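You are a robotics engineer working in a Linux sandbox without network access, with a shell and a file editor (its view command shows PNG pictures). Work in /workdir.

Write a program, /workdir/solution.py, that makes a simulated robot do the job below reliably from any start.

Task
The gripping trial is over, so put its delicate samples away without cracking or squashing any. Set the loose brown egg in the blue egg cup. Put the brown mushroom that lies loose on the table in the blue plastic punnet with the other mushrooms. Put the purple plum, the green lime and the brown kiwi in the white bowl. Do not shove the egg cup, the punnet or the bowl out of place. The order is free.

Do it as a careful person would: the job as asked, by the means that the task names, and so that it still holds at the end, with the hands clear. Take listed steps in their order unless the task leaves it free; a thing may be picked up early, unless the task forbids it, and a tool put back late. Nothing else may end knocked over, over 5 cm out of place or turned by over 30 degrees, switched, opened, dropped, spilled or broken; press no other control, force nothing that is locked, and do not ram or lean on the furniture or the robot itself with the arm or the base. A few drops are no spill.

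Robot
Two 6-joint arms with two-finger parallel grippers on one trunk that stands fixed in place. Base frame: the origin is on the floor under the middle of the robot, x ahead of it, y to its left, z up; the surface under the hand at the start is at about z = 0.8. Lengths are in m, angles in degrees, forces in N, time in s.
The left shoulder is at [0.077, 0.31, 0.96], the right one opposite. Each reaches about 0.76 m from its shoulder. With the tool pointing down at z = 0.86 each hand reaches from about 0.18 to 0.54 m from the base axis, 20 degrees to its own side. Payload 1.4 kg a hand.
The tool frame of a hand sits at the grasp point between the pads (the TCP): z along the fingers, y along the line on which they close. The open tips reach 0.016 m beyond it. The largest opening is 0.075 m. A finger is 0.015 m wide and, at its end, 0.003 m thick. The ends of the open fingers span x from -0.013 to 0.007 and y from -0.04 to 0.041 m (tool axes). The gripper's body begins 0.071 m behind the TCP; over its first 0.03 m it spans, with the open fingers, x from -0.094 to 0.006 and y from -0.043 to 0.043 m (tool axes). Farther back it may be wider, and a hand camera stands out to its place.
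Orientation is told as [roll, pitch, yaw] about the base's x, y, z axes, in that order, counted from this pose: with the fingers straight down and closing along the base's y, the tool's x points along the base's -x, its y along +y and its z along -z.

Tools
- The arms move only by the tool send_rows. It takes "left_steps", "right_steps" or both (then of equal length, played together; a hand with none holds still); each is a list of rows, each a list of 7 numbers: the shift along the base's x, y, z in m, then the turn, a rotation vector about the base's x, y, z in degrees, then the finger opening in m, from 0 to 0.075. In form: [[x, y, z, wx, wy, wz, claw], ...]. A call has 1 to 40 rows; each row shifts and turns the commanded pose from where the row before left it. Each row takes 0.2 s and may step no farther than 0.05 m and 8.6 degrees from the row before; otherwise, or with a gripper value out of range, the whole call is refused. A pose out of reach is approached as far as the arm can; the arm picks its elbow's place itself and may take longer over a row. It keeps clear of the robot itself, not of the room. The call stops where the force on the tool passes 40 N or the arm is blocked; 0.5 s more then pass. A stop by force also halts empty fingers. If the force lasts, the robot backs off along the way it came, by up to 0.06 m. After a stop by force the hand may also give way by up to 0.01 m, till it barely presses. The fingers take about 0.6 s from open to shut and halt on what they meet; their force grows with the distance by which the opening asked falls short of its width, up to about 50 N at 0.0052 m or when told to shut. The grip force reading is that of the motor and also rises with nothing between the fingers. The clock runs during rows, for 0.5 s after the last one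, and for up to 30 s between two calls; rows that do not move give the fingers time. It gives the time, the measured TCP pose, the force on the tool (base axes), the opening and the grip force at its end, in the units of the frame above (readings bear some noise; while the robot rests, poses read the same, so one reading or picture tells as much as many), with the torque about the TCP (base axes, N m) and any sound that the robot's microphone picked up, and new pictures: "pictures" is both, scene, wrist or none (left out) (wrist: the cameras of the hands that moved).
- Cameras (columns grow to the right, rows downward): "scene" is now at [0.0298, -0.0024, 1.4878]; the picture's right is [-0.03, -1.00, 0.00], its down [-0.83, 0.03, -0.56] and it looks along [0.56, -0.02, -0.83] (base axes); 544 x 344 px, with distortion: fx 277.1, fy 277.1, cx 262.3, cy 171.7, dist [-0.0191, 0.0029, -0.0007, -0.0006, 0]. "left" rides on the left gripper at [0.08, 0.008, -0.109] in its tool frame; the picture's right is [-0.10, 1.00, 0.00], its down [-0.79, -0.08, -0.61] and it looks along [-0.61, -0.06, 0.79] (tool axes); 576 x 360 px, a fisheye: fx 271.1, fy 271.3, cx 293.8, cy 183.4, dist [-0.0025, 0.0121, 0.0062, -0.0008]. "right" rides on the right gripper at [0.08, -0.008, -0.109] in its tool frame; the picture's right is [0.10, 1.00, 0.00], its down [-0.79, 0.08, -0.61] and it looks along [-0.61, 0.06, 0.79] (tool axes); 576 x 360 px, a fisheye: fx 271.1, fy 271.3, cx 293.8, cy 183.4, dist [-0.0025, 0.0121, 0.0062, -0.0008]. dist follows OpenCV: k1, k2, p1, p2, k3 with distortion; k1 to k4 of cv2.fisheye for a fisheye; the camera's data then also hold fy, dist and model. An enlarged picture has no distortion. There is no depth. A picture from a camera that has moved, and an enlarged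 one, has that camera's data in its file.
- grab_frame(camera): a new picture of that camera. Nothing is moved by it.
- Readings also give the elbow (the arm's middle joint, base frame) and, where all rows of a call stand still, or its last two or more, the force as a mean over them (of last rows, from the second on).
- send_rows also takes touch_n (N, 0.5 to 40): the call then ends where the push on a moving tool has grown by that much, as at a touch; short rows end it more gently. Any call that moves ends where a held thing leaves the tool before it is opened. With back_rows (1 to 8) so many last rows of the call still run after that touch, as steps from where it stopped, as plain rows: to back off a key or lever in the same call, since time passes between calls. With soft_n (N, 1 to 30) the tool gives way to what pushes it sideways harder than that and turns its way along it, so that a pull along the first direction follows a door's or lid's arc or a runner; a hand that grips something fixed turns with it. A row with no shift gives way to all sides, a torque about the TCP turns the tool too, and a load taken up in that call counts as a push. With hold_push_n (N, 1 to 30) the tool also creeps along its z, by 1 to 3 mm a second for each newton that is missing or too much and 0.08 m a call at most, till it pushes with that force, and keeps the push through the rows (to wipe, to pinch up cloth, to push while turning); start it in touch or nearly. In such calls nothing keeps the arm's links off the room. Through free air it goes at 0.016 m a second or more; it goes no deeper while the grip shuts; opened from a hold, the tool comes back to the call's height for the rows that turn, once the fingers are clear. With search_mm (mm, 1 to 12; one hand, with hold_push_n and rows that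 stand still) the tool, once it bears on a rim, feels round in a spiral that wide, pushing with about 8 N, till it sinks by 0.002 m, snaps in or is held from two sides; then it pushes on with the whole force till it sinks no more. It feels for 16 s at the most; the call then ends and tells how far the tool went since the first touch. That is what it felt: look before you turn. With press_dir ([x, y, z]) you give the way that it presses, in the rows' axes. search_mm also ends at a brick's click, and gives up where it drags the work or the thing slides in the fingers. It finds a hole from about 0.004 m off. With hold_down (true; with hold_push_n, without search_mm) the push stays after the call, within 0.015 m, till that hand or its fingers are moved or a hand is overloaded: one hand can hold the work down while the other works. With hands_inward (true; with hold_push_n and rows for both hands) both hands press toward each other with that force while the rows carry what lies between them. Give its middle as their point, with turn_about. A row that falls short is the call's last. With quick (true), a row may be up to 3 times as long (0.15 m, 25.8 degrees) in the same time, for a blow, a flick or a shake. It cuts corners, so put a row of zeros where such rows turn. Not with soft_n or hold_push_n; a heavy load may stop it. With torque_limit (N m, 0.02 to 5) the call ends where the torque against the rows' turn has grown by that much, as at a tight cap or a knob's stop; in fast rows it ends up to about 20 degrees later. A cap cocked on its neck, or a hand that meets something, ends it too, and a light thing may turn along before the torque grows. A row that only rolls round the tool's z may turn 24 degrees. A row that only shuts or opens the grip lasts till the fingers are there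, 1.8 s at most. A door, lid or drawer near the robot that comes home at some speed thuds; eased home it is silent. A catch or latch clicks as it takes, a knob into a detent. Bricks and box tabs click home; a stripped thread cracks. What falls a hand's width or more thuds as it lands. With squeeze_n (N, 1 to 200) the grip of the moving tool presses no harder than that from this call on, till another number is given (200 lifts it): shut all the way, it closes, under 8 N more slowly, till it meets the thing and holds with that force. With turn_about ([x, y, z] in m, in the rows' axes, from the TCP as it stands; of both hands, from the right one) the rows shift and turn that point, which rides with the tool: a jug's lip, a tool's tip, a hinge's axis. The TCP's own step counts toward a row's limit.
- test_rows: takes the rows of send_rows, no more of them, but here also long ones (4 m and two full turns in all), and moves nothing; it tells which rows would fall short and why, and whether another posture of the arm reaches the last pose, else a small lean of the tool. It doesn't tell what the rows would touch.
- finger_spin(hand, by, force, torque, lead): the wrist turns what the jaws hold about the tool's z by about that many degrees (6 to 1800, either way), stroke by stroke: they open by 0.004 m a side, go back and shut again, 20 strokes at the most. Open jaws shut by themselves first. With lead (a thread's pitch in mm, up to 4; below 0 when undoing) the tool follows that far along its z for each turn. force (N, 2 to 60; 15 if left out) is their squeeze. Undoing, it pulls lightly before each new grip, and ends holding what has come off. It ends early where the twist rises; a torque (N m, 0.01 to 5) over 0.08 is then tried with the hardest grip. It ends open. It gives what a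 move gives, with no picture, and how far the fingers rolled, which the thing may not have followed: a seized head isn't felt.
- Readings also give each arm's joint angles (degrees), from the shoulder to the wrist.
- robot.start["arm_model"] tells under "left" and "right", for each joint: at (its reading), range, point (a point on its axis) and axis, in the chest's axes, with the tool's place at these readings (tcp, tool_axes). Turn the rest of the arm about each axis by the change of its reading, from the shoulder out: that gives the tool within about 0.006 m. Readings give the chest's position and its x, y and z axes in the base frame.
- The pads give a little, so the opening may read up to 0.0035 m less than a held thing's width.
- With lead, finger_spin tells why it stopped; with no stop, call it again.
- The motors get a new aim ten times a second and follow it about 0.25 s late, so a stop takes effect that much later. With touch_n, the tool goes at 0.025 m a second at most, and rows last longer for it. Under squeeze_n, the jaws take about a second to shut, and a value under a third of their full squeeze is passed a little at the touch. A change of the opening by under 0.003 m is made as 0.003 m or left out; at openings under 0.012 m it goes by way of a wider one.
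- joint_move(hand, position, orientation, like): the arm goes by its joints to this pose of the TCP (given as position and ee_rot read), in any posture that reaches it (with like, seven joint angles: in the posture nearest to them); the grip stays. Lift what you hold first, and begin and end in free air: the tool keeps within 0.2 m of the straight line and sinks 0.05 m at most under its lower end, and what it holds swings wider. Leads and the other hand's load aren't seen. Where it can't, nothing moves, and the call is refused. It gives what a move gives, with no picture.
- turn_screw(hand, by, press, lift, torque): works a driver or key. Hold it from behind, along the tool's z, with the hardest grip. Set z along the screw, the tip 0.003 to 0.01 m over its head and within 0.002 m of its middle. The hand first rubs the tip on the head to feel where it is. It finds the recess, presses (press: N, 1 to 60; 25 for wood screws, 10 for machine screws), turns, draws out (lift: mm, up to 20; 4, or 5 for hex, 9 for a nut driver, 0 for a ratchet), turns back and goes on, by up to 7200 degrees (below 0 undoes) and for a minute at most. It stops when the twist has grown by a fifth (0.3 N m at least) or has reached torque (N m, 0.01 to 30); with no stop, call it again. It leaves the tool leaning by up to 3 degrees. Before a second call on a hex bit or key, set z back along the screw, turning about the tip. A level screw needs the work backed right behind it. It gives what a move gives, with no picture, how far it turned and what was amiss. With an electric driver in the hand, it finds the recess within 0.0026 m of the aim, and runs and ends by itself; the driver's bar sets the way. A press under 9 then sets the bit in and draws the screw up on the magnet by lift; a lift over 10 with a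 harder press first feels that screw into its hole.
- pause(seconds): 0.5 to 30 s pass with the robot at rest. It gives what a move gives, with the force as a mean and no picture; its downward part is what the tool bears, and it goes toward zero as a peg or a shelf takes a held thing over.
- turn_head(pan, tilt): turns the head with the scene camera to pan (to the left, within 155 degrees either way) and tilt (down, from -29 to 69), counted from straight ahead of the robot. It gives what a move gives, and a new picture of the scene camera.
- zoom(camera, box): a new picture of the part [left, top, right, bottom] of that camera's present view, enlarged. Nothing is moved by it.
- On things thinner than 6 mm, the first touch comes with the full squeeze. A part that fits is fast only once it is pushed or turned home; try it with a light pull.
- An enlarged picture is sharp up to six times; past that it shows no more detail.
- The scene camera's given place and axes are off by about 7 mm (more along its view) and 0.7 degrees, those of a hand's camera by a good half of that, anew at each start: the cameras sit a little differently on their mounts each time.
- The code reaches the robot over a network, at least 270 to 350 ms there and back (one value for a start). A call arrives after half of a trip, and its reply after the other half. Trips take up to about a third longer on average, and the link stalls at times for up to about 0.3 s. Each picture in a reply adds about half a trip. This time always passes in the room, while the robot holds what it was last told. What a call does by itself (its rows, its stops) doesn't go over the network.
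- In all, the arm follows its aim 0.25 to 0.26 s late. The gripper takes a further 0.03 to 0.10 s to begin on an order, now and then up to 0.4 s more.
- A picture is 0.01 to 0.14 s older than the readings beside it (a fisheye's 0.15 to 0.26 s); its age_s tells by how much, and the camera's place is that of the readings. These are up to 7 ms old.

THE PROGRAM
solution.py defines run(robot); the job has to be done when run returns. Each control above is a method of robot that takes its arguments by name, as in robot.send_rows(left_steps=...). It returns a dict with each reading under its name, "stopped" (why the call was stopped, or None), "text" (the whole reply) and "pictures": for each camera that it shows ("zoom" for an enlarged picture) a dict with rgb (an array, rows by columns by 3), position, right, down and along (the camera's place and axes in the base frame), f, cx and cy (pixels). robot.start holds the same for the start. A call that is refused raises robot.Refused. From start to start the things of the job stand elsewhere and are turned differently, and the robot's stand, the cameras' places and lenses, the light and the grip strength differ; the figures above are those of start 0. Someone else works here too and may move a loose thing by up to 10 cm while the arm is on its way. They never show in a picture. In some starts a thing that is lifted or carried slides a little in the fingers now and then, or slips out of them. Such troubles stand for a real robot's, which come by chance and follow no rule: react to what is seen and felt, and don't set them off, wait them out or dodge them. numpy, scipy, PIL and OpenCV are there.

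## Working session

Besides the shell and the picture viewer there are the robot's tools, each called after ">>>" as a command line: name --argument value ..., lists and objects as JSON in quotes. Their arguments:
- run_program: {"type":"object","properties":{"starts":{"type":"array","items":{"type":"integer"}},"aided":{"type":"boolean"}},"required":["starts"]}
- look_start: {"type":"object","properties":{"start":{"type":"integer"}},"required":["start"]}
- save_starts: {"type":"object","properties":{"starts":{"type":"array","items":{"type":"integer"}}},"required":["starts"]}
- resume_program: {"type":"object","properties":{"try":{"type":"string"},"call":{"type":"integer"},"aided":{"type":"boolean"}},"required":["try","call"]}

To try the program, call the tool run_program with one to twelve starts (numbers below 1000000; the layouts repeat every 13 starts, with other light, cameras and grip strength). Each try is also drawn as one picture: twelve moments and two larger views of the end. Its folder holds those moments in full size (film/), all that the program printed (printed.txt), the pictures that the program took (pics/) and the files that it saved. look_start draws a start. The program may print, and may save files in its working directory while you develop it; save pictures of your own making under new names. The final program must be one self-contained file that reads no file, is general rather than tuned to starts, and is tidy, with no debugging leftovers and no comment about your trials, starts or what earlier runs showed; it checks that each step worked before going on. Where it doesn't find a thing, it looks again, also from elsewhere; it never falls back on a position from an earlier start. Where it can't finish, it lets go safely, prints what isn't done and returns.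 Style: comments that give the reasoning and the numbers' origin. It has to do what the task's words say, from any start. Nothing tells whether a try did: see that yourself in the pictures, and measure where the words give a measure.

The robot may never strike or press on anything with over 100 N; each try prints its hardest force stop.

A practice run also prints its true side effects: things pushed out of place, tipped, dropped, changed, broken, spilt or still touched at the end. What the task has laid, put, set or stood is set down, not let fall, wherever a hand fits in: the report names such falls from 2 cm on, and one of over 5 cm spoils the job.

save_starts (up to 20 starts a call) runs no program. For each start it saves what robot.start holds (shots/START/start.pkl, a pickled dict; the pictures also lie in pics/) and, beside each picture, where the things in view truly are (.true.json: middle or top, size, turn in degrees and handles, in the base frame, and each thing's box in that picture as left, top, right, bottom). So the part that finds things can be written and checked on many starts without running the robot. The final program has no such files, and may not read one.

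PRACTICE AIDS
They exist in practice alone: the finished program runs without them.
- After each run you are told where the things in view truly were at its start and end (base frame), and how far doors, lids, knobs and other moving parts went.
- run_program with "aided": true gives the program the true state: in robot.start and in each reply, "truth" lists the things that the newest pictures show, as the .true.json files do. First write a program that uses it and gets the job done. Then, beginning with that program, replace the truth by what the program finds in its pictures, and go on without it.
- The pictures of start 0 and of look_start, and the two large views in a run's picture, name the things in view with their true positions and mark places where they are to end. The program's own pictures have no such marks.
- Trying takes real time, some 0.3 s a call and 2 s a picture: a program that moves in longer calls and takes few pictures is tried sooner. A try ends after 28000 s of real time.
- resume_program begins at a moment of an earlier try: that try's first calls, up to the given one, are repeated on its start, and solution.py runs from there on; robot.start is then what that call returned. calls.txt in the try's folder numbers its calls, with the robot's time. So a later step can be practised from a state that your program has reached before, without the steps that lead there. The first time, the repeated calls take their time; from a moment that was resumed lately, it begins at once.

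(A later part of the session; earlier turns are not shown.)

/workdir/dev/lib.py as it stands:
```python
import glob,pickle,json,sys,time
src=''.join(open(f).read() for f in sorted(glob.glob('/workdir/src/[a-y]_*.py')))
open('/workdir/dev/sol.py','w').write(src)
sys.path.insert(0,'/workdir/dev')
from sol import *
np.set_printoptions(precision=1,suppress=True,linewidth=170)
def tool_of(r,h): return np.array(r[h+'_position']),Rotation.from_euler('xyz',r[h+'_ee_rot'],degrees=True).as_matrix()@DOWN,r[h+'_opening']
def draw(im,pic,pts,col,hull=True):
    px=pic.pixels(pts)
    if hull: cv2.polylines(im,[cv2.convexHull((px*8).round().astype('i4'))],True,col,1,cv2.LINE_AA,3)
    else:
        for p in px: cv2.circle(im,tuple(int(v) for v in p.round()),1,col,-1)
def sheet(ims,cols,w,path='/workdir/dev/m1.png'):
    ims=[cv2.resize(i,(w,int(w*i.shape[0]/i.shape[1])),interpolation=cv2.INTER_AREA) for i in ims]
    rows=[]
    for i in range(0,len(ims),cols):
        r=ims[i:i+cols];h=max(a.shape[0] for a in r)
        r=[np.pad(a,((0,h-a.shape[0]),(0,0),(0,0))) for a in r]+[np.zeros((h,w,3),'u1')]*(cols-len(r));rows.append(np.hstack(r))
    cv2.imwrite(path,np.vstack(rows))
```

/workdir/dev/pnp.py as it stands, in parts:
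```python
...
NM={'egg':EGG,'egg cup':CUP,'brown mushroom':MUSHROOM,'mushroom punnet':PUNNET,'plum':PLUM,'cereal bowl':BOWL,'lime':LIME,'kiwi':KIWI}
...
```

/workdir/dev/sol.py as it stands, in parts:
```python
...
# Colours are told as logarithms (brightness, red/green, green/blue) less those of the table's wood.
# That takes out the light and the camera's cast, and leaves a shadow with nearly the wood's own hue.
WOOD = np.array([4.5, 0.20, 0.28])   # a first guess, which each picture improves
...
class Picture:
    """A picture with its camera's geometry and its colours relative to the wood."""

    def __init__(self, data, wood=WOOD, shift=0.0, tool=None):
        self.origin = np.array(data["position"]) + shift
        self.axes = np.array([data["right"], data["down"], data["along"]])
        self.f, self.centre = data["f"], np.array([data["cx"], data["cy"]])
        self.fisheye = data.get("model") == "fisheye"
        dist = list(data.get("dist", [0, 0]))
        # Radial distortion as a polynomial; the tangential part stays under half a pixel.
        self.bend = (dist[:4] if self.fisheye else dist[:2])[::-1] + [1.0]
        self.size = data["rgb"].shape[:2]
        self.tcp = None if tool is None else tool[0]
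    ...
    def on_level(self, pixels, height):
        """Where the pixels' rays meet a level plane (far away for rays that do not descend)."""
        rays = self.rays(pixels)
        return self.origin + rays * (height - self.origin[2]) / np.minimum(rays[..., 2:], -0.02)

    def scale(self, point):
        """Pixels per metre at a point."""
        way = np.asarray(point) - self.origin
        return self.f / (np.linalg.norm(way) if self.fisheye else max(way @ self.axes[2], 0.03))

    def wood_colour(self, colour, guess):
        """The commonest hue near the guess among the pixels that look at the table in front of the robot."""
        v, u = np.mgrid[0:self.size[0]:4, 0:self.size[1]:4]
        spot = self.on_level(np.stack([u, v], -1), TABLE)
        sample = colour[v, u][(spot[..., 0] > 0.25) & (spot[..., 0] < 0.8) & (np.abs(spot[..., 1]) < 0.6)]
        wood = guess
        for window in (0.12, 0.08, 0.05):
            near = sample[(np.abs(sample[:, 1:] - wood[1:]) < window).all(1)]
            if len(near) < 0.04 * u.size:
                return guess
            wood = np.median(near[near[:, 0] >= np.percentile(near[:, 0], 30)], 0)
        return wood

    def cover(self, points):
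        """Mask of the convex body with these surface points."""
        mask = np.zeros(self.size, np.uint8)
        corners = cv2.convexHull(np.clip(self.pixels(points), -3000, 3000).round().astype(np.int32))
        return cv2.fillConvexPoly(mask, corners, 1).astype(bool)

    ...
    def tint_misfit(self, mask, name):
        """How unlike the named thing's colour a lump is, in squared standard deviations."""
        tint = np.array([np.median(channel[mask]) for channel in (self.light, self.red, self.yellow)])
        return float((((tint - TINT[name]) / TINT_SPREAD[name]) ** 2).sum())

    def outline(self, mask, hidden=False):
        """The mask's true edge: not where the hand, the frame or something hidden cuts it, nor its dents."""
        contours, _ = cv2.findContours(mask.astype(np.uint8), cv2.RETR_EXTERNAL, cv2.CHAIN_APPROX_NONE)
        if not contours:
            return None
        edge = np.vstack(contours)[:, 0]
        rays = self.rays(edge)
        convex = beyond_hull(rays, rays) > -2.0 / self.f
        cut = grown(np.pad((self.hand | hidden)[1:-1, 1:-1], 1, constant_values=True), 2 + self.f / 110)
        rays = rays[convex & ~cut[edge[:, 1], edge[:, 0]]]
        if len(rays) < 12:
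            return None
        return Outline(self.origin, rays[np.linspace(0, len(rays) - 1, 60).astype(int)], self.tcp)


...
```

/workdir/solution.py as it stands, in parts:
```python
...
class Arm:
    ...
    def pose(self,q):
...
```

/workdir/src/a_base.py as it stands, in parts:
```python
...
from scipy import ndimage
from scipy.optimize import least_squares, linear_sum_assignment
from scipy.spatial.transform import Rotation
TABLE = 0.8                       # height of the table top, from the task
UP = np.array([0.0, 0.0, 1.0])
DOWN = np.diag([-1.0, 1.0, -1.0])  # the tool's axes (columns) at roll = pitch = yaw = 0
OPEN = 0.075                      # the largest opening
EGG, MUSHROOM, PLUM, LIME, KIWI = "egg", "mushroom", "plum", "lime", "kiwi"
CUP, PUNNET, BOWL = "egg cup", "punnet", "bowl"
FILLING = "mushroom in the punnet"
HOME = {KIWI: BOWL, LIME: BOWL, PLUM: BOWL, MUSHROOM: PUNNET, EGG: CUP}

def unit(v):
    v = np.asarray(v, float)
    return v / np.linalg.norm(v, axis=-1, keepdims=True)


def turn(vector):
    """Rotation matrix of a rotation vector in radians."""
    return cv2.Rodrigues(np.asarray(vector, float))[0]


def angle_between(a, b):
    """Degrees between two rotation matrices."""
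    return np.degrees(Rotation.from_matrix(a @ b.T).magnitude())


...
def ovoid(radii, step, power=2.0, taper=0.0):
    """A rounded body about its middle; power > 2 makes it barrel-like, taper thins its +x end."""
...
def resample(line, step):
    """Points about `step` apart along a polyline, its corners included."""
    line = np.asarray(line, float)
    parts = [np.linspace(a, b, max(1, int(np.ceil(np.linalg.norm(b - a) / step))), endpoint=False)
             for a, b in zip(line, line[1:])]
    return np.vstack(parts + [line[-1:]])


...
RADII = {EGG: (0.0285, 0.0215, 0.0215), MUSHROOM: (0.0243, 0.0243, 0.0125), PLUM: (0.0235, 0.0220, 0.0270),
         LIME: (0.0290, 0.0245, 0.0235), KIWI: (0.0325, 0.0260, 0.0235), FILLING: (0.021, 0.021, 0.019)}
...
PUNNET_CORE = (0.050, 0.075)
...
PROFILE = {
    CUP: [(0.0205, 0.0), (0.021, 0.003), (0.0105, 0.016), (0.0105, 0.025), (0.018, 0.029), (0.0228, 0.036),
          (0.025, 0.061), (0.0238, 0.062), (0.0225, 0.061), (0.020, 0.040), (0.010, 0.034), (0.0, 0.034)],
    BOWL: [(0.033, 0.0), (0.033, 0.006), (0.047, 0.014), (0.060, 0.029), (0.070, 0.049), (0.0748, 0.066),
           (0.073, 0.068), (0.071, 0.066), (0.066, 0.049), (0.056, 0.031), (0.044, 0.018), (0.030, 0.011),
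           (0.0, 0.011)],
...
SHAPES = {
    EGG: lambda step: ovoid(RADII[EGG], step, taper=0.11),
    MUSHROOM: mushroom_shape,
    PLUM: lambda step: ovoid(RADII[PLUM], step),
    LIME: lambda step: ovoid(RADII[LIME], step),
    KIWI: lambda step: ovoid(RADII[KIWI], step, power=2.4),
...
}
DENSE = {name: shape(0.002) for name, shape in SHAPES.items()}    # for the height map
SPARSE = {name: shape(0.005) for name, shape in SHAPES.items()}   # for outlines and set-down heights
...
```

```bash
cd /workdir; cat dev/mountfit.py dev/pnp.py dev/plan0.py solution.py
```

```text
from lib import *
from scipy.optimize import minimize
data=[]
for s in range(40):
    r=pickle.load(open(f'/workdir/shots/{s}/start.pkl','rb'))
    for h in('left','right'):
        tool=tool_of(r,h);data.append((Picture(r['pictures'][h]),tool,r['pictures'][h]['rgb']))
Z=[-0.035,-0.02,0,0.016]
def rim(p,o,side):
    th=p[:4];xb=p[4:8];xf=p[8];zt=p[9];gap=p[10];z=Z[:3]+[zt]
    line=[(xf,o/2+t,a) for t,a in zip(th,z)]+[(xf,o/2+gap,zt)]+[(x,o/2+gap,a) for x,a in zip(xb[::-1],z[::-1])]
    line=np.array(line)*[1,side,1]
    return np.vstack([np.linspace(a,b,n,endpoint=False) for a,b,n in zip(line,line[1:],[5,7,7,1,4,7,7,5])])
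def score(pic,tool,p,shifts):
    P,R,o=tool;tot=0
    for side in(1,-1):
        px=pic.pixels(P+(rim(p,o,side)[None]-shifts[:,None])@R.T)
        t=np.gradient(px,axis=1);n=unit(t[...,::-1]*[1,-1])*-side
        g=lambda q:ndimage.map_coordinates(pic.light,[q[...,1],q[...,0]],order=1)
        tot=tot+np.tanh((g(px+1.5*n)-g(px-1.5*n))/0.6).mean(1)/2
    return tot
def search(pic,tool,p,c=None):
    for step,n in ((0.0015,7),(0.0005,3),(0.0002,2)) if c is None else ((0.0005,2),(0.0002,2)):
        g=np.stack(np.meshgrid(*[np.arange(-n,n+1)*step]*3),-1).reshape(-1,3)+(0 if c is None else c)
        s=score(pic,tool,p,g)-0.01*((g/0.004)**2).sum(1);c=g[s.argmax()]
    return c,s.max()
p=np.array([.016,.011,.005,.003,-.052,-.037,-.018,-.006,.007,.016,0])
print(score(*data[9][:2],p,np.zeros((1,3))))
S=[None]*80
for it in range(4):
    res=[search(a,b,p,None if it<2 else c) for (a,b,_),c in zip(data,S)];S=np.array([r[0] for r in res]);sc=np.array([r[1] for r in res])
    print(it,S[0::2].mean(0)*1000,S[1::2].mean(0)*1000,S.std(0)*1000,np.percentile(sc,[0,10,50,100])*100)
    if it==3: break
    S=S-S.mean(0)
    f=lambda x:-np.mean([score(a,b,x/1000,c[None])[0] for (a,b,_),c in list(zip(data,S))[:30]])+1e-4*((x[8]-7)**2)
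    p=minimize(f,p*1000,method='Powell',options=dict(maxfev=350,xtol=.05)).x/1000;print(p*1000)
ims=[]
for i in np.argsort(sc)[[0,1,2,40,60,79]]:
    pic,(P,R,o),rgb=data[i];im=cv2.resize((255*(rgb[...,::-1]/255.)**.6).astype('u1'),None,fx=2,fy=2)
    for side in(1,-1):
        for q in pic.pixels(P+(rim(p,o,side)-S[i])@R.T): cv2.circle(im,tuple(int(v) for v in (q*2+.5).round()),1,(0,0,255),-1)
    ims.append(im[240:560,280:900])
sheet(ims,3,500)
from lib import *
from kin import Arm as KArm
NM={'egg':EGG,'egg cup':CUP,'brown mushroom':MUSHROOM,'mushroom punnet':PUNNET,'plum':PLUM,'cereal bowl':BOWL,'lime':LIME,'kiwi':KIWI}
def truth_things(th):
    W={}
    for t in th:
        if t['name'] in NM:
            n=NM[t['name']];p=np.array(t['centre'])
            if n in(CUP,PUNNET,BOWL): p[2]=TABLE
            if n==MUSHROOM and t['tilt']<20: p[2]+=0.007
            W[n]=Thing(n,p)
    return W
def pose_error(d,tool,W,show=None):
    pic=Picture(d,tool=tool);obs=[]
    L=pic.lumps(pic.produce(),0.823,0.008)
    for n in HOME:
        if n not in W: continue
        t=W[n];best=None
        for m,mid,rad in L:
            ang=np.degrees(np.arccos(unit(mid-pic.origin)@unit(t.position-pic.origin)))
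            c=pic.tint_misfit(m,n)/2+(ang/5)**2+(np.log(rad/np.linalg.norm(mid-pic.origin)*np.linalg.norm(t.position-pic.origin)/0.023)/0.15)**2
            if c<14 and (best is None or c<best[0]): best=(c,m)
        if best:
            o=pic.outline(best[1])
            if o is not None: obs.append((t,o,best[1]))
    B=patches(ndimage.binary_fill_holes(pic.blue()))
    for n in (CUP,PUNNET):
        if n not in W: continue
        t=W[n];cv=pic.cover(t.points(COLOURED))
        if unit(t.position-pic.origin)@pic.axes[2]<0.6: continue
        for m in B:
            if 0.4<m.sum()/max(cv.sum(),1)<1.4 and (grown(cv,25)&m).sum()>0.6*m.sum():
                o=pic.outline(m)
                if o is not None: obs.append((t,o,m))
    if len(obs)<3: return None
    P=tool[0]
    def res(x,tol):
        E=turn(x[3:6]);org=P+x[:3]+E@(pic.origin-P);out=[x[:3]/0.02,x[3:6]/0.15]
        for i,(t,o,m) in enumerate(obs):
            pts=t.position+COLOURED[t.name]@turn([0,0,x[6+2*i]*(t.name in HOME)]).T
            e=(beyond_hull(o.rays@E.T,pts-org)*np.linalg.norm(t.position-org)-x[7+2*i])/tol
            out+=[0.5*np.sign(e)*np.sqrt(np.log1p(e**2))*(tol/.001)**.5,[x[7+2*i]/0.001,x[6+2*i]/10]]
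        return np.concatenate(out)
    x=np.zeros(6+2*len(obs));x[6::2]=0.3
    for tol in(0.02,0.004,0.001):
        r=least_squares(res,x,args=(tol,),x_scale=[.01]*3+[.05]*3+[1,.001]*len(obs),max_nfev=40);x=r.x
        if tol==0.004:
            for i in range(len(obs)):
                c=[]
                for a in np.arange(8)*np.pi/4:
                    y=x.copy();y[6+2*i]=a;c.append((res(y,.002)**2).sum())
                x[6+2*i]=np.argmin(c)*np.pi/4
    C=np.linalg.inv(r.jac.T@r.jac)
    return x[:6],np.sqrt(np.diag(C))[:6],len(obs),r.cost/len(obs),C[:6,:6]
def report(tag,r,h,d,W,arm):
    tool=tool_of(r,h);e=pose_error(d,tool,W)
    if e is None: return
    x,s,n,c,C=e;q=arm.joints(*tool[:2])
    P2=tool[0]+x[:3];R2=turn(x[3:])@tool[1]
    print(tag,h[0],'q',q.round(0),'dP',x[:3]*1000,'dR',np.degrees(x[3:]),'dq',arm.joints(P2,R2)-q,'sd',round(s[:3].max()*1000,1),round(np.degrees(s[3:].max()),1),n,round(c,1))
    return q,x,C
if __name__=='__main__':
    st=pickle.load(open('/workdir/shots/0/start.pkl','rb'));A={h:KArm(st['arm_model'][h],np.array(st['chest position'])) for h in('left','right')}
    log=pickle.load(open('/workdir/runs/002_start0/log.pkl','rb'));W=truth_things(log[2][2]['truth']+log[1][2]['truth'])
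    for i,(k,a,r) in enumerate(log):
        if k=='grab': report('s0',log[i-1][2],'left',r['pictures']['left'],W,A['left'])
    for s in (0,11):
        log=pickle.load(open(f'/workdir/runs/005_start{s}/log.pkl','rb'))
        for k,r in log:
            W=truth_things(r['truth'])
            report(f's{s}',r,'right',r['pictures']['right'],W,A['right'])
import sys;sys.path.insert(0,'dev')
from kin import *
import pickle,json
np.set_printoptions(precision=3,suppress=True,linewidth=150)
st=pickle.load(open('shots/0/start.pkl','rb'))
A={h:Arm(st['arm_model'][h],np.array(st['chest position'])) for h in('left','right')}
def hand(op):
    pts=[]
    for z,xb,th in ((.016,-.006,.003),(0,-.018,.008),(-.02,-.037,.017),(-.035,-.052,.024),(-.05,-.075,.035),(-.062,-.098,.035)):
        for x in (.007,(xb+.007)/2,xb):
            for y in (op/2,op/2+th):
                for s in(1,-1): pts.append((x,s*y,z,0))
    pts+=[(.087,0,-.118,.02),(.05,0,-.122,.006),(-.044,0,-.12,.03),(-.044,0,-.18,.05),(-.085,0,-.1,.02)]
    return np.array(pts)
def orient(yaw,pitch,roll):
    # yaw about z, roll about heading, pitch (forward +) about the closing axis
    e=np.stack(np.broadcast_arrays(yaw,roll,-np.asarray(pitch)),-1).astype(float)
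    return Rot.from_euler('ZXY',e.reshape(-1,3),degrees=True).as_matrix()@DOWN, e.reshape(-1,3)
def low(P,R,H): return (P[2]+R[:,2,:]@H[:,:3].T-H[:,3])[:,H[:,2]<-0.01].min(1)-0.8
H=hand(0.062)
def eggplan(egg,ayaw,cup,arm):
    y,p,r=np.meshgrid([ayaw,ayaw+180],np.arange(-45,50,5),np.arange(-30,31,10),indexing='ij')
    R1,e1=orient(y,p,r); P1=np.array([*egg,0.822])
    ok1=(arm.margin(P1,R1)>5)&(arm.margin(P1+[0,0,.06],R1)>5)&(low(P1,R1,H)>0.012)
    y,p=np.meshgrid(np.arange(-180,180,10),np.arange(-70,71,5),indexing='ij')
    R2,e2=orient(y,p,0*y); P2=np.array([*cup,0.875])
    ok2=(arm.margin(P2,R2)>5)&(arm.margin(P2+[0,0,.05],R2)>5)&(low(P2,R2,H)>0.022)
    if not ok1.any() or not ok2.any(): return None
    d=np.abs(np.abs(e1[ok1][:,2,None]-e2[ok2][None,:,2])-90)
    c=d+0.1*np.abs(e1[ok1][:,1,None])+0.05*np.abs(e1[ok1][:,2,None])
    i,j=np.unravel_index(c.argmin(),c.shape)
    return d[i,j],e1[ok1][i],e2[ok2][j]
for egg,cup in (((.486,.345),(.469,.204)),((.606,.235),(.597,.389)),((.626,.366),(.639,.443)),((.412,.438),(.432,.351)),((.47,.333),(.667,.366)),((.522,.222),(.644,.322))):
    print(egg,cup)
    for a in range(-90,90,20): print('  ',a,eggplan(egg,a,cup,A['left']))
import numpy as np
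from scipy.spatial.transform import Rotation as Rot
DOWN=np.diag([-1.,1,-1]); UP=np.array([0,0,1.])
def tool_axes(e): return Rot.from_euler('xyz',e,degrees=True).as_matrix()@DOWN
def unit(v):
    v=np.asarray(v,float); return v/np.linalg.norm(v,axis=-1,keepdims=True)
class Arm:
    def __init__(self,model,chest):
        p=np.array(model['point'])+chest; ax=np.array(model['axis']); R=np.array(model['tool_axes']).T
        self.base=np.array([p[0,0],p[0,1],p[1,2]])
        self.reach0=np.linalg.norm(p[1,:2]-p[0,:2])
        self.upper=np.linalg.norm(p[3]-p[1]); self.fore=np.linalg.norm(p[4]-p[3])
        wrist=p[6]+ax[6]*np.dot(p[5]-p[6],ax[6])
        self.neck=np.linalg.norm(wrist-p[4])
        self.tcp=R.T@(np.array(model['tcp'])+chest-wrist)
        bend=np.degrees(np.arccos(np.dot(unit(p[3]-p[1]),unit(p[4]-p[3]))))
        self.kink=model['at'][3]-bend
        r=np.array(model['range'],float)
        self.lo=np.array([-140,r[1,0],self.kink+10,r[4,0],r[5,0]-90,r[6,0]]); self.hi=np.array([140,r[1,1],r[3,1],r[4,1],r[5,1]-90,r[6,1]])
    def joints(self,P,R):
        w=P-R@self.tcp-self.base
        az=np.arctan2(w[...,1],w[...,0]); o=np.zeros_like(az)
        u=np.stack([np.cos(az),np.sin(az),o],-1); n=np.cross(UP,u)
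        z=R[...,2]; x=R[...,0]
        side=np.arcsin(np.clip((z*n).sum(-1),-1,1))
        t=np.arctan2((z*u).sum(-1),z[...,2])%(2*np.pi)
        kr=np.hypot(w[...,0],w[...,1])-self.reach0-self.neck*np.sin(t); kz=w[...,2]-self.neck*np.cos(t)
        c=(kr**2+kz**2-self.upper**2-self.fore**2)/(2*self.upper*self.fore)
        b=np.arccos(np.clip(c,-1,1))
        a=np.arctan2(kr,kz)-np.arctan2(self.fore*np.sin(b),self.upper+self.fore*np.cos(b))
        x0=np.cos(t)[...,None]*u-np.sin(t)[...,None]*UP
        roll=np.arctan2((x*np.cross(z,x0)).sum(-1),(x*x0).sum(-1))
        k=np.radians(self.kink)
        return np.degrees(np.stack([az,a,b+k,t-a-b-k,side,roll],-1))
    def margin(self,P,R):
        q=self.joints(P,R); return np.minimum(q-self.lo,self.hi-q).min(-1)
    def pose(self,q):
        az,a,b,c,side,roll=np.radians(q); k=np.radians(self.kink)
        u=np.array([np.cos(az),np.sin(az),0]); n=np.cross(UP,u)
        d=lambda t: np.sin(t)*u+np.cos(t)*UP
        t=a+b+c
        w=self.base+self.reach0*u+self.upper*d(a)+self.fore*d(a+b-k)+self.neck*d(t)
        z=np.cos(side)*d(t)+np.sin(side)*n; x0=d(t+np.pi/2)
        x=np.cos(roll)*x0+np.sin(roll)*np.cross(z,x0)
        R=np.stack([x,np.cross(z,x),z],1)
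        return w+R@self.tcp,R
import pickle
def orient(yaw,pitch,roll=0): return Rot.from_euler('ZXY',[yaw,roll,-pitch],degrees=True).as_matrix()@DOWN
def run(robot):
    log=[]
    st=robot.start
    A={h:Arm(st['arm_model'][h],np.array(st['chest position'])) for h in('left','right')}
    cmd={h:(np.array(st[h+'_position']),tool_axes(st[h+'_ee_rot'])) for h in('left','right')}
    def go(h,P,R,op=0.075,**kw):
        q0=A[h].joints(*cmd[h]);q1=A[h].joints(np.array(P),R)
        n=int(max(np.abs(q1-q0).sum()/8,2,np.linalg.norm(P-cmd[h][0])/0.025))
        rows=[]
        for i in range(1,n+1):
            p,r=A[h].pose(q0+(q1-q0)*i/n)
            rows.append([*map(float,p-cmd[h][0]),*map(float,Rot.from_matrix(r@cmd[h][1].T).as_rotvec(degrees=True)),op]);cmd[h]=(p,r)
        for i in range(0,n,40): r=robot.send_rows(**{h+'_steps':rows[i:i+40]},**kw)
        return r
    for h,s in (('left',1),('right',-1)):
        go(h,cmd[h][0]+[0,0,0.09],cmd[h][1])
    go('left',[0.25,0.6,0.98],tool_axes([0,0,50]))
    r=go('right',[0.25,-0.6,0.98],tool_axes([0,0,-50]),pictures='scene')
    r=robot.turn_head(pan=0,tilt=52)
    p=r['pictures']['scene']
    def zm(cam,p,X,rad):
        v=np.array(X)-p['position'];c=np.array([v@p['right'],v@p['down'],v@p['along']]);t=np.hypot(c[0],c[1])
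        k=np.arctan2(t,c[2])/t if cam!='scene' else 1/c[2]
        u,w=p['cx']+p['f']*k*c[0],p['cy']+p['f']*k*c[1];a=p['f']*rad/np.linalg.norm(v)
        H,W=p['rgb'].shape[:2]
        z=robot.zoom(camera=cam,box=[int(max(u-a,0)),int(max(w-a,0)),int(min(u+a,W)),int(min(w+a,H))]);log.append((cam,X,z));print(z['text'],z['pictures']['zoom']['rgb'].shape)
    zm('scene',p,[0.6,0.24,0.82],0.1)
    zm('scene',p,[0.588,0.069,0.82],0.13)
    zm('scene',p,[0.578,-0.16,0.83],0.11)
    for h,P,y,pi,X,rad in [('left',(0.515,0.29,0.875),0,50,(0.6,0.29,0.831),0.06),('left',(0.41,0.16,0.865),-35,45,(0.474,0.111,0.819),0.05),('left',(0.40,0.08,0.93),0,25,(0.588,0.069,0.825),0.13),
        ('right',(0.44,-0.26,0.885),35,50,(0.578,-0.16,0.834),0.11),('right',(0.49,-0.42,0.885),0,35,(0.561,-0.411,0.827),0.05),('right',(0.38,-0.33,0.87),0,40,(0.456,-0.344,0.824),0.05)]:
        go(h,np.array([*P[:2],0.96]),orient(y,pi));go(h,np.array(P),orient(y,pi));r=robot.grab_frame(camera=h);log.append((h,None,r))
        zm(h,r['pictures'][h],X,rad)
        go(h,np.array([*P[:2],0.96]),orient(y,pi))
        if rad==0.13: go('left',[0.25,0.6,0.98],tool_axes([0,0,50]))
    pickle.dump(log,open('log.pkl','wb'))
```

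View /workdir/start0/pics/000_scene.png

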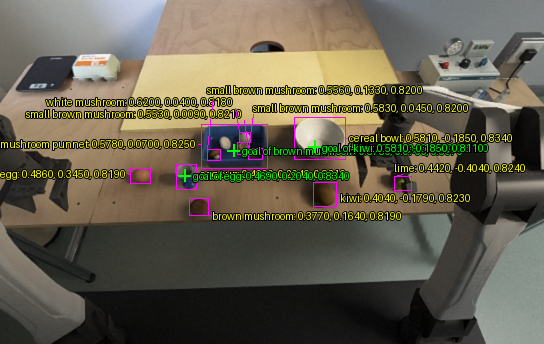

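```bash
cd /workdir/dev; cat > t.py <<'E'
from lib import *
log=pickle.load(open('/workdir/runs/007_start11/log.pkl','rb'))
ims=[]
for cam,X,r in log:
    for k,p in r['pictures'].items(): ims.append(p['rgb'][...,::-1].copy()); print(cam,k,p['rgb'].shape,p['f'])
sheet(ims[:9],3,480)
for s in range(13):
    r=pickle.load(open(f'/workdir/shots/{s}/start.pkl','rb'))
    import glob
    th=json.load(open(glob.glob(f'/workdir/shots/{s}/*scene.true.json')[0] if glob.glob(f'/workdir/shots/{s}/*scene.true.json') else glob.glob(f'/workdir/shots/{s}/*/*scene.true.json')[0]))
    if s==0: print(th if isinstance(th,list) else {k:(v if k!='things' else v[:3]) for k,v in th.items()})
E
python t.py | cut -c1-2500; ls ../shots/0 ../shots/0/*/
```

```text
scene zoom (346, 544, 3) 1584.1
scene zoom (346, 544, 3) 1155.0
scene zoom (346, 544, 3) 1386.9
left left (360, 576, 3) 271.1
left zoom (576, 576, 3) 987.7
left left (360, 576, 3) 271.1
left zoom (576, 576, 3) 1202.0
left left (360, 576, 3) 271.1
left zoom (576, 576, 3) 708.4
right right (360, 576, 3) 271.1
right zoom (576, 576, 3) 699.9
right right (360, 576, 3) 271.1
right zoom (576, 576, 3) 1204.3
right right (360, 576, 3) 271.1
right zoom (576, 576, 3) 1172.0
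{'time_s': 0.0, 'things': [{'name': 'egg', 'centre': [0.486, 0.345, 0.819], 'size': [0.043, 0.043, 0.057], 'yaw': 170.0, 'tilt': 98, 'foot_top_z': [0.788, 0.851], 'box': [130, 168, 150, 183]}, {'name': 'egg cup', 'centre': [0.469, 0.204, 0.831], 'size': [0.05, 0.05, 0.062], 'yaw': -169.0, 'tilt': 0, 'foot_top_z': [0.8, 0.862], 'box': [176, 164, 196, 189]}, {'name': 'brown mushroom', 'centre': [0.377, 0.164, 0.819], 'size': [0.049, 0.048, 0.038], 'yaw': -33.0, 'tilt': 0, 'foot_top_z': [0.8, 0.838], 'box': [189, 198, 208, 215]}]}
../shots/0:
pics
start.pkl

../shots/0/pics/:
000_left.json
000_left.png
000_left.true.json
000_right.json
000_right.png
000_right.true.json
000_scene.json
000_scene.png
000_scene.true.json
```

View /workdir/dev/m1.png

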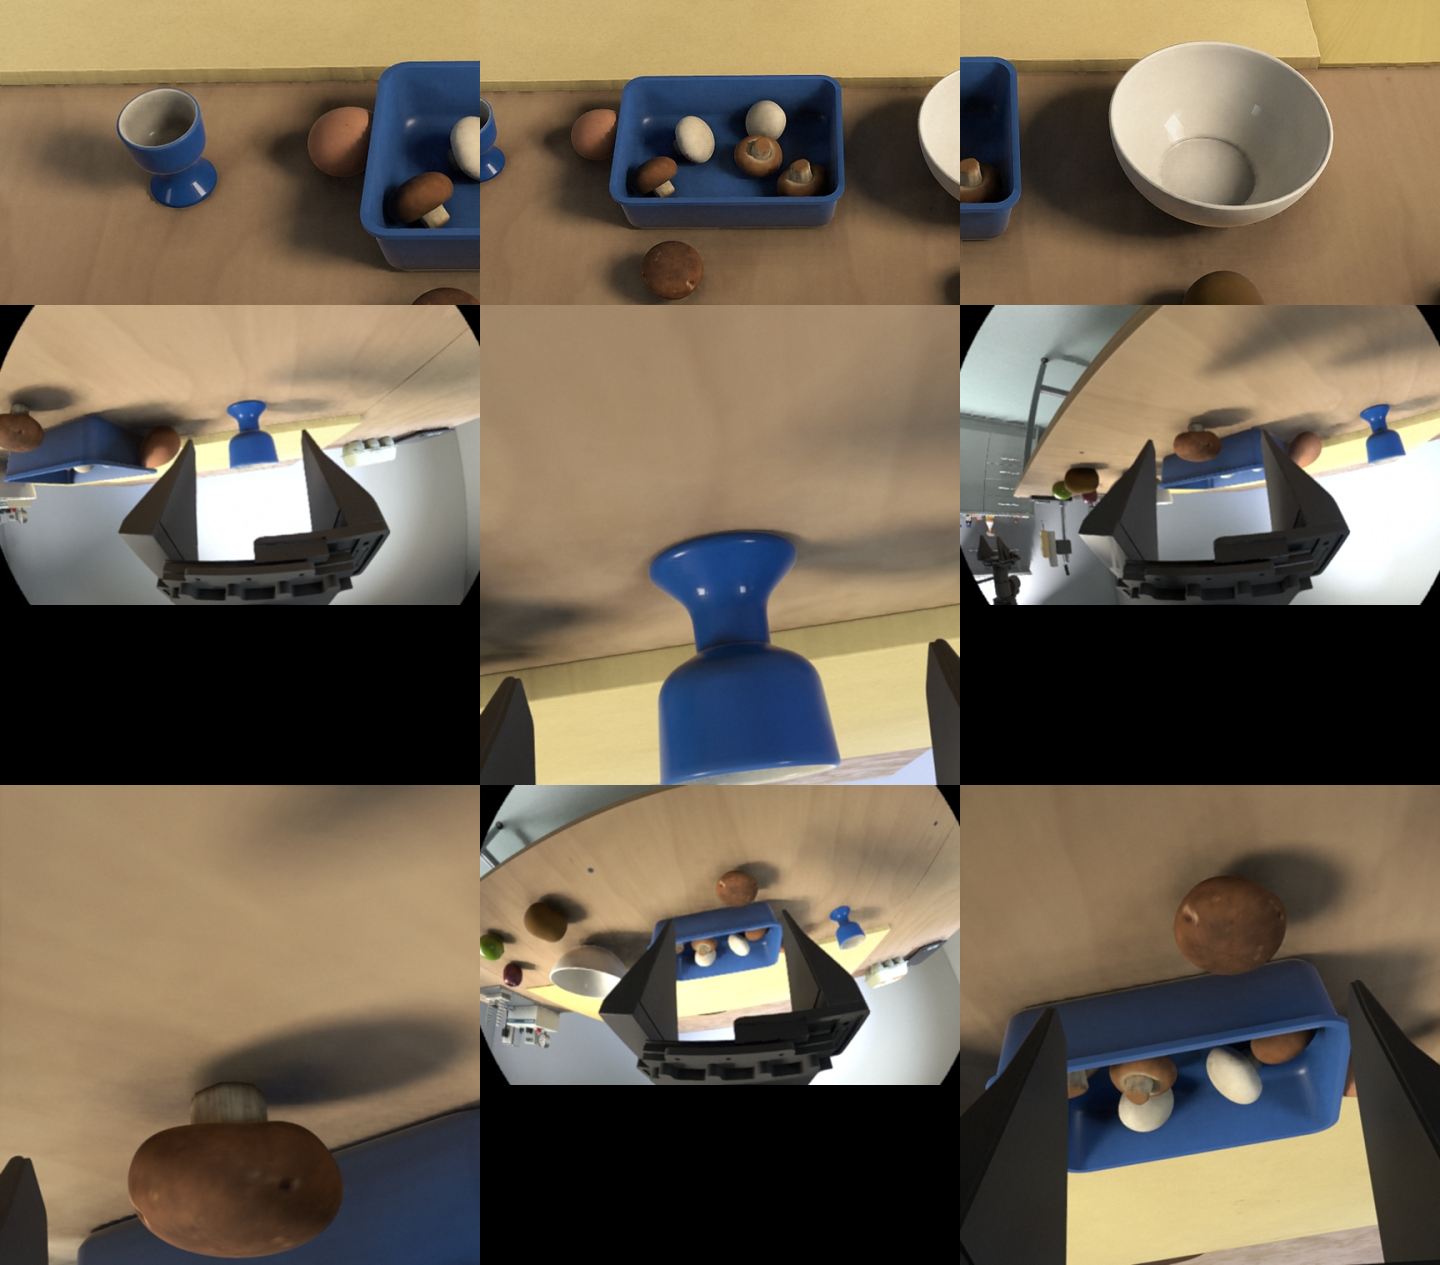

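```bash
cd /workdir/dev; cat > t.py <<'E'
from lib import *
from pnp import NM
for s in range(13):
    seen={}
    for k in (s,s+13,s+26):
      for c in ('scene','left','right'):
        for t in json.load(open(f'/workdir/shots/{k}/pics/000_{c}.true.json'))['things']:
            seen.setdefault(t['name'],t)
    print(s,' '.join(f"{NM[n][:5]}({t['centre'][0]:.3f},{t['centre'][1]:.3f}|{t['yaw']:.0f}"+(f",{t['tilt']}" if n=='egg' else '')+")" for n,t in sorted(seen.items()) if n in NM))
print([ (n,t['centre'],t['size']) for n,t in seen.items() if n not in NM])
r=pickle.load(open('/workdir/shots/0/start.pkl','rb'));print(r['arm_model']['left']);print(r.keys());print(r['text'])
E
python t.py
```

```text
Traceback (most recent call last):
  File "/workdir/dev/t.py", line 9, in <module>
    print(s,' '.join(f"{NM[n][:5]}({t['centre'][0]:.3f},{t['centre'][1]:.3f}|{t['yaw']:.0f}"+(f",{t['tilt']}" if n=='egg' else '')+")" for n,t in sorted(seen.items()) if n in NM))
            ~~~~~~~~^^^^^^^^^^^^^^^^^^^^^^^^^^^^^^^^^^^^^^^^^^^^^^^^^^^^^^^^^^^^^^^^^^^^^^^^^^^^^^^^^^^^^^^^^^^^^^^^^^^^^^^^^^^^^^^^^^^^^^^^^^^^^^^^^^^^^^^^^^^^^^^^^^^^^^^^^^^^^^
  File "/workdir/dev/t.py", line 9, in <genexpr>
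    print(s,' '.join(f"{NM[n][:5]}({t['centre'][0]:.3f},{t['centre'][1]:.3f}|{t['yaw']:.0f}"+(f",{t['tilt']}" if n=='egg' else '')+")" for n,t in sorted(seen.items()) if n in NM))
                                                                              ~^^^^^^^
KeyError: 'yaw'
```

```bash
cd /workdir/dev; sed -i "s/t\['yaw'\]/t.get('yaw',0)/" t.py; python t.py | cut -c1-2200
```

```text
0 mushr(0.377,0.164|-33) bowl(0.581,-0.185|90) egg(0.486,0.345|170,98) egg c(0.469,0.204|-169) kiwi(0.404,-0.179|0) lime(0.442,-0.404|0) punne(0.578,0.070|-90) plum(0.553,-0.389|0)
1 mushr(0.554,0.007|30) bowl(0.677,-0.110|-90) egg(0.606,0.235|65,98) egg c(0.597,0.389|-69) kiwi(0.502,-0.090|0) lime(0.586,-0.282|0) punne(0.687,0.120|-90) plum(0.641,-0.360|0)
2 mushr(0.421,0.125|-179) bowl(0.632,-0.064|2) egg(0.507,0.402|-163,109) egg c(0.618,0.268|53) kiwi(0.505,0.064|0) lime(0.662,-0.272|0) punne(0.624,0.120|-90) plum(0.577,-0.343|0)
3 mushr(0.525,0.214|-180) bowl(0.630,-0.079|-90) egg(0.626,0.366|-94,94) egg c(0.639,0.443|-119) kiwi(0.513,0.046|0) lime(0.505,-0.101|0) punne(0.640,0.151|-90) plum(0.664,-0.316|0)
4 mushr(0.435,0.277|-5) bowl(0.530,-0.090|90) egg(0.412,0.438|-73,102) egg c(0.432,0.351|-112) kiwi(0.395,0.055|0) lime(0.468,-0.334|0) punne(0.540,0.153|-90) plum(0.505,-0.223|0)
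5 mushr(0.497,0.241|-6) bowl(0.574,-0.047|67) egg(0.470,0.333|2,102) egg c(0.667,0.366|27) kiwi(0.451,0.124|0) lime(0.475,-0.242|0) punne(0.622,0.170|-90) plum(0.666,-0.333|0)
6 mushr(0.451,0.044|145) bowl(0.580,-0.144|-90) egg(0.468,0.318|-148,102) egg c(0.618,0.282|63) kiwi(0.434,-0.121|0) lime(0.541,-0.379|0) punne(0.590,0.086|-90) plum(0.631,-0.360|0)
7 mushr(0.502,0.121|-30) bowl(0.642,-0.065|-1) egg(0.492,0.460|-160,90) egg c(0.627,0.360|133) kiwi(0.500,-0.037|0) lime(0.506,-0.142|0) punne(0.640,0.159|-90) plum(0.604,-0.227|0)
8 mushr(0.423,0.129|17) bowl(0.558,-0.155|15) egg(0.485,0.422|-110,92) egg c(0.639,0.302|-56) kiwi(0.439,0.015|0) lime(0.476,-0.360|0) punne(0.590,0.162|-90) plum(0.635,-0.335|0)
9 mushr(0.386,0.092|-98) bowl(0.495,-0.060|-90) egg(0.462,0.287|-23,98) egg c(0.417,0.415|-15) kiwi(0.367,0.011|0) lime(0.373,-0.223|0) punne(0.505,0.169|-90) plum(0.497,-0.268|0)
10 mushr(0.531,0.016|12) bowl(0.672,-0.148|-166) egg(0.522,0.222|10,102) egg c(0.644,0.322|-142) kiwi(0.515,-0.067|0) lime(0.477,-0.215|0) punne(0.683,0.070|-90) plum(0.658,-0.352|0)
11 mushr(0.474,0.111|-130) bowl(0.578,-0.160|-90) egg(0.613,0.182|-68,51) egg c(0.600,0.290|50) kiwi(0.448,-0.156|0) lime(0.456,-0.344|0) punne(0.588,0.069|-90) plum(0.561,-0.411|0)
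12 mushr(0.376,0.091|5) bowl(0.600,-0.124|2) egg(0.512,0.290|-53,98) egg c(0.592,0.368|10) kiwi(0.459,0.047|0) lime(0.462,-0.330|0) punne(0.593,0.070|-90) plum(0.624,-0.330|0)
[('small brown mushroom', [0.568, 0.009, 0.821], [0.045, 0.044, 0.035]), ('white mushroom', [0.635, 0.04, 0.818], [0.039, 0.038, 0.03])]
{'at': [-31.46, 28.84, 0.0, 88.5, 62.16, 90.63, -31.15], 'range': [[-148.0, 173.0], [-88.0, 118.0], [0.0, 0.0], [2.0, 175.0], [-88.0, 88.0], [2.0, 178.0], [-118.0, 118.0]], 'point': [[0.06, 0.3, -0.0409], [0.0771, 0.3104, 0.0], [0.0771, 0.3104, 0.0], [0.1857, 0.3769, 0.2313], [0.3948, 0.5049, 0.172], [0.4291, 0.5258, 0.0984], [0.3954, 0.5057, 0.0627]], 'axis': [[0.0, 0.0, -1.0], [-0.5219, 0.853, 0.0], [0.0, 0.0, 0.0], [-0.5219, 0.853, 0.0], [-0.5219, 0.853, 0.0], [0.853, 0.5219, 0.0087], [-0.0017, -0.0139, 0.9999]], 'slides': [False, False, False, False, False, False, False], 'tcp': [0.3517, 0.5073, -0.0683], 'tool_axes': [[-1.0, -0.0055, -0.0017], [-0.0056, 0.9999, 0.0139], [0.0017, 0.0139, -0.9999]]}
dict_keys(['stopped', 'text', 'time', 'left_position', 'left_ee_rot', 'left_ft_force', 'left_moment', 'left_opening', 'left_grasp_force', 'left_joint angles', 'left_elbow', 'right_position', 'right_ee_rot', 'right_ft_force', 'right_moment', 'right_opening', 'right_grasp_force', 'right_joint angles', 'right_elbow', 'chest position', 'chest axes', 'head pan, tilt', 'pictures', 'arm_model'])
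time: 0.0
left_position: [0.3517, 0.5072, 0.8916]
left_ee_rot: [0.8, -0.1, 0.3]
left_ft_force: [-0.3, -0.7, -0.4]
left_moment: [0.03, 0.01, -0.02]
left_opening: 0.0749
left_grasp_force: 0.0
left_joint angles: [-31.5, 28.8, 0.0, 88.5, 62.2, 90.6, -31.1]
left_elbow: [0.1859, 0.3771, 1.1911]
right_position: [0.3976, -0.3028, 0.8847]
right_ee_rot: [-0.4, -0.1, 0.1]
right_ft_force: [-0.8, -0.3, -0.5]
right_moment: [-0.02, -0.02, 0.0]
right_opening: 0.0749
right_grasp_force: 0.1
right_joint angles: [-0.2, 26.8, 0.0, 93.3, 59.8, 90.4, -0.3]
right_elbow: [0.1991, -0.301, 1.1959]
chest position: [0.0001, 0.0, 0.9601]
chest axes: [[1.0, 0.0, 0.0], [0.0, 1.0, 0.0], [0.0, 0.0, 1.0]]
head pan, tilt: [-1.8, 55.8]
```

```bash
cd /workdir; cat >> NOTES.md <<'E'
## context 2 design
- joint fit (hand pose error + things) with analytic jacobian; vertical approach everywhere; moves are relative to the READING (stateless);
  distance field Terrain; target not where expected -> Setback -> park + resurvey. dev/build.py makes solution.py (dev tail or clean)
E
python - <<'E'
s=open('src/a_base.py').read()
a=s.index('DENSE = {')
s=s[:a]+'''DENSE = {name: shape(0.0015) for name, shape in SHAPES.items()}   # for the height map
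SPARSE = {name: shape(0.007) for name, shape in SHAPES.items()}   # for clearances
# What shows in a thing's own colour: not the mushroom's white stem.
COLOURED = {**{name: shape(0.0025) for name, shape in SHAPES.items()}, MUSHROOM: ovoid(RADII[MUSHROOM], 0.002),
            BOWL: SHAPES[BOWL](0.006), PUNNET: SHAPES[PUNNET](0.007)}


@dataclass
class Thing:
    name: str
    position: np.ndarray
    axes: np.ndarray = field(default_factory=lambda: np.eye(3))
    outlines: tuple = ()   # its sightings at this place, newest first

    def points(self, clouds):
        return self.position + clouds[self.name] @ self.axes.T

    def out_of(self, position, axes):
        """The thing in the base frame, if it is now given in a frame with this pose."""
        return Thing(self.name, position + axes @ self.position, axes @ self.axes)

    def into(self, position, axes):
        """The thing in a frame with this pose."""
        return Thing(self.name, (self.position - position) @ axes, axes.T @ self.axes)


# A finger is a wedge.  Rows: z in the tool frame, x of its back edge, its thickness outwards.
FINGER = np.array([(0.0133, -0.0060, 0.0026), (0.0, -0.0173, 0.0045), (-0.020, -0.0300, 0.0094),
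                   (-0.035, -0.0395, 0.0163), (-0.050, -0.075, 0.028), (-0.064, -0.098, 0.035)])
FINGER_FRONT = 0.007   # x of the straight edge, on the camera's side
FINGER_TIP = 0.016     # z of its rounded end


def finger_edges(opening, side, step, rows=FINGER):
    """A finger's four long edges: front inner, front outer, back inner, back outer."""
    z, back, thick = resample(rows, step).T
    front, inner = np.full_like(z, FINGER_FRONT), np.full_like(z, opening / 2)
    return [np.stack([x, side * y, z], 1) for x in (front, back) for y in (inner, inner + thick)]


def hand_shape(opening):
    """Surface points of the hand in the tool frame: fingers, camera on its stalk, body and wrist."""
    parts = []
    for side in (1, -1):
        edges = finger_edges(opening, side, 0.010, np.vstack([(FINGER_TIP, *FINGER[0, 1:]), FINGER[1:]]))
        parts += edges + [(edges[1] + edges[3]) / 2]
    for middle, radii, step in (((0.087, 0, -0.118), (0.019, 0.026, 0.019), 0.014),
                                ((-0.044, 0, -0.080), (0.058, 0.050, 0.016), 0.028),
                                ((-0.044, 0, -0.180), (0.060, 0.060, 0.060), 0.040)):
        parts.append(middle + ovoid(radii, step))
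    parts.append(resample([(-0.01, 0, -0.118), (0.07, 0, -0.118)], 0.012))
    return np.vstack(parts)


class Setback(Exception):
    """A step did not work out; the job goes on from a fresh look at the table."""
'''
s=s.replace("from scipy.optimize import least_squares, linear_sum_assignment","from scipy.optimize import linear_sum_assignment")
s=s.replace('''def angle_between(a, b):
    """Degrees between two rotation matrices."""
    return np.degrees(Rotation.from_matrix(a @ b.T).magnitude())
''','''def turn_between(a, b):
    """Rotation vector in degrees that takes the axes a to the axes b."""
    return Rotation.from_matrix(b @ np.swapaxes(a, -1, -2)).as_rotvec(degrees=True)


def length(v):
    return np.linalg.norm(v, axis=-1)


def orientations(headings, pitches, rolls=(0,)):
    """Tool axes for all combinations (degrees).  The camera trails the heading; a pitch over 0 swings
    the fingers forward and the camera down; a roll tilts the line on which the fingers close."""
    grid = np.stack(np.meshgrid(headings, rolls, np.negative(pitches)), -1).reshape(-1, 3)
    return Rotation.from_euler("ZXY", grid, degrees=True).as_matrix() @ DOWN
''')
s=s.replace("FILLING = \"mushroom in the punnet\"","FILLING = \"mushroom in the punnet\"\nVESSELS = (PUNNET, BOWL, CUP)")
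open('src/a_base.py','w').write(s)
E
cat > src/b_see.py <<'E'


# ---------------------------------------------------------------------------------------------------
# Seeing
# ---------------------------------------------------------------------------------------------------

# Colours are told as logarithms (brightness, red/green, green/blue) less those of the table's wood.
# That takes out the light and the camera's cast, and leaves a shadow with nearly the wood's own hue.
WOOD = np.array([4.5, 0.20, 0.28])   # a first guess, which each picture improves
TINT = {EGG: (0.20, 0.16, 0.03), MUSHROOM: (-0.45, 0.18, 0.09), KIWI: (-0.55, 0.13, 0.38),
        LIME: (-0.30, -0.28, 0.80), PLUM: (-0.55, 0.42, -0.39), FILLING: (-0.45, 0.18, 0.09)}
TINT_SPREAD = {EGG: (0.22, 0.05, 0.05), MUSHROOM: (0.25, 0.05, 0.06), KIWI: (0.40, 0.05, 0.10),
               LIME: (0.45, 0.12, 0.30), PLUM: (0.40, 0.14, 0.12), FILLING: (0.5, 0.1, 0.15)}


@dataclass
class Outline:
    """Rays from a camera that graze a thing, and how far the edge may be off (radians)."""
    origin: np.ndarray
    rays: np.ndarray
    blur: float


@dataclass
class Lump:
    """A round part of a mask: the pixel at its middle and the radius of its largest circle in pixels."""
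    mask: np.ndarray
    middle: np.ndarray
    radius: float


def disc(radius):
    size = 2 * max(1, round(radius)) + 1
    return cv2.getStructuringElement(cv2.MORPH_ELLIPSE, (size, size))


def gap_to(mask):
    """Each pixel's distance from the mask."""
    return cv2.distanceTransform((~mask).astype(np.uint8), cv2.DIST_L2, 5)


def cleaned(mask, radius):
    """The mask without specks, cracks and holes (highlights, the white inside of the cup)."""
    mask = cv2.morphologyEx(mask.astype(np.uint8), cv2.MORPH_OPEN, disc(1))
    return ndimage.binary_fill_holes(cv2.morphologyEx(mask, cv2.MORPH_CLOSE, disc(radius)))


def main_parts(mask, share):
    """The connected parts of a mask that have at least this share of the largest one's area."""
    labels, _ = ndimage.label(mask)
    sizes = np.bincount(labels[mask], minlength=1)
    return mask & (sizes >= share * sizes.max())[labels]


class Picture:
    """A picture with its camera's geometry and its colours relative to the wood.

    A hand camera's place is taken from where the arm is believed to be, not from its raw readings.
    """

    def __init__(self, data, wood=WOOD, arm=None):
        self.data, self.arm = data, arm
        self.size = data["rgb"].shape[:2]
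        self.f, self.centre = data["f"], np.array([data["cx"], data["cy"]])
        self.fisheye = data.get("model") == "fisheye"
        dist = list(data.get("dist", [0, 0]))
        # Radial distortion as a polynomial; the tangential part stays under half a pixel.
        self.bend = (dist[:4] if self.fisheye else dist[:2])[::-1] + [1.0]
        self.locate()
        # Blurring tames the grain; adding 6 keeps the grain of black parts from looking like colour.
        self.blur = 0.6 + self.f / 1500
        logs = np.log(cv2.GaussianBlur(data["rgb"].astype(np.float32), (0, 0), self.blur) + 6)
        colour = np.dstack([logs.mean(2), logs[..., 0] - logs[..., 1], logs[..., 1] - logs[..., 2]])
        self.wood = self.wood_colour(colour, wood)
        self.light, self.red, self.yellow = np.moveaxis(colour - self.wood, 2, 0)
        self.hand = np.zeros(self.size, bool) if arm is None else self.hand_mask()

    def locate(self):
        self.origin = np.array(self.data["position"])
        self.axes = np.array([self.data["right"], self.data["down"], self.data["along"]])
        if arm := self.arm:
            self.origin = arm.position + arm.twist @ (self.origin - arm.read_position) + arm.axes @ arm.mount
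            self.axes = self.axes @ arm.twist.T

    def pixels(self, points):
        c = (np.asarray(points) - self.origin) @ self.axes.T
        off = np.hypot(c[..., 0], c[..., 1]) + 1e-9
        r = np.arctan2(off, c[..., 2]) if self.fisheye else off / np.maximum(c[..., 2], 0.2 * off)
        r = r * np.polyval(self.bend, np.minimum(r, 1.5) ** 2)
        return self.centre + self.f * c[..., :2] * (r / off)[..., None]

    def rays(self, pixels):
        p = (np.asarray(pixels, float) - self.centre) / self.f
        r = bent = length(p)[..., None] + 1e-9
        for _ in range(5):
            r = bent / np.polyval(self.bend, r ** 2)
        theta = r if self.fisheye else np.arctan(r)
        return np.concatenate([p / bent * np.sin(theta), np.cos(theta)], -1) @ self.axes

    def on_level(self, pixels, height):
        """Where the pixels' rays meet a level plane (far away for rays that do not descend)."""
        rays = self.rays(pixels)
        return self.origin + rays * (height - self.origin[2]) / np.minimum(rays[..., 2:], -0.02)

    def scale(self, point):
        """Pixels per metre at a point."""
        way = np.asarray(point) - self.origin
        return self.f / (length(way) if self.fisheye else max(way @ self.axes[2], 0.03))

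    def shows(self, points):
        """Which of the points lie in the frame and are not hidden by the hand."""
        u, v = self.pixels(points).round().astype(int).T
        inside = (u >= 0) & (u < self.size[1]) & (v >= 0) & (v < self.size[0])
        return inside & ~self.hand[v * inside, u * inside]

    def wood_colour(self, colour, guess):
        """The commonest hue near the guess among the pixels that look at the table in front of the robot."""
        v, u = np.mgrid[0:self.size[0]:4, 0:self.size[1]:4]
        spot = self.on_level(np.stack([u, v], -1), TABLE)
        sample = colour[v, u][(spot[..., 0] > 0.25) & (spot[..., 0] < 0.8) & (np.abs(spot[..., 1]) < 0.6)]
        wood = guess
        for window in (0.12, 0.08, 0.05):
            near = sample[(np.abs(sample[:, 1:] - wood[1:]) < window).all(1)]
            if len(near) < 0.04 * u.size:
                return guess
            wood = np.median(near[near[:, 0] >= np.percentile(near[:, 0], 30)], 0)
        return wood

    def cover(self, points):
        """Mask of the convex body with these surface points."""
        corners = cv2.convexHull(np.clip(self.pixels(points), -3000, 3000).round().astype(np.int32))
        return cv2.fillConvexPoly(np.zeros(self.size, np.uint8), corners, 1).astype(bool)

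    def hand_mask(self):
        arm = self.arm
        parts = [np.vstack(finger_edges(arm.opening, side, 0.005, FINGER[i:i + 2]))
                 for side in (1, -1) for i in range(len(FINGER) - 1)]
        parts.append(np.array([(x, y, -0.058) for x in (FINGER_FRONT, -0.098) for y in np.linspace(-0.07, 0.07, 9)]))
        return np.any([self.cover(arm.position + part @ arm.axes.T) for part in parts], 0)

    def blue(self):
        # Blue plastic lies near (-0.75, -0.75); the bluest wall or floor stays above a sum of -0.75.
        return (self.red + self.yellow < -0.8) & (self.yellow < -0.4) & ~self.hand

    def white(self):
        # The bowl lies near (-0.15, -0.17) and is bright; shadows that come near that hue are dark.
        return (self.red < -0.06) & (self.yellow < -0.06) & (self.light > -0.15) & ~self.blue() & ~self.hand

    def produce(self):
        # Egg, mushroom, kiwi and plum are redder than wood by 0.13 or more: the edge is at half that.
        # The lime is greener than the yellow mat behind the things, and less bright.
        green = (self.yellow - 2 * self.red - 0.5 * np.maximum(self.light, 0) > 0.55) & (self.yellow > 0.05)
        brown = self.red + 0.12 * np.abs(self.yellow) * (self.red > 0.02) > 0.08
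        return (brown | green) & ~self.hand

    def bare(self):
        """Wood, lit or in shadow."""
        return (np.abs(self.red + 0.02) < 0.09) & (np.abs(self.yellow + 0.02) < 0.14) & (self.light > -1.2)

    def lumps(self, mask, least):
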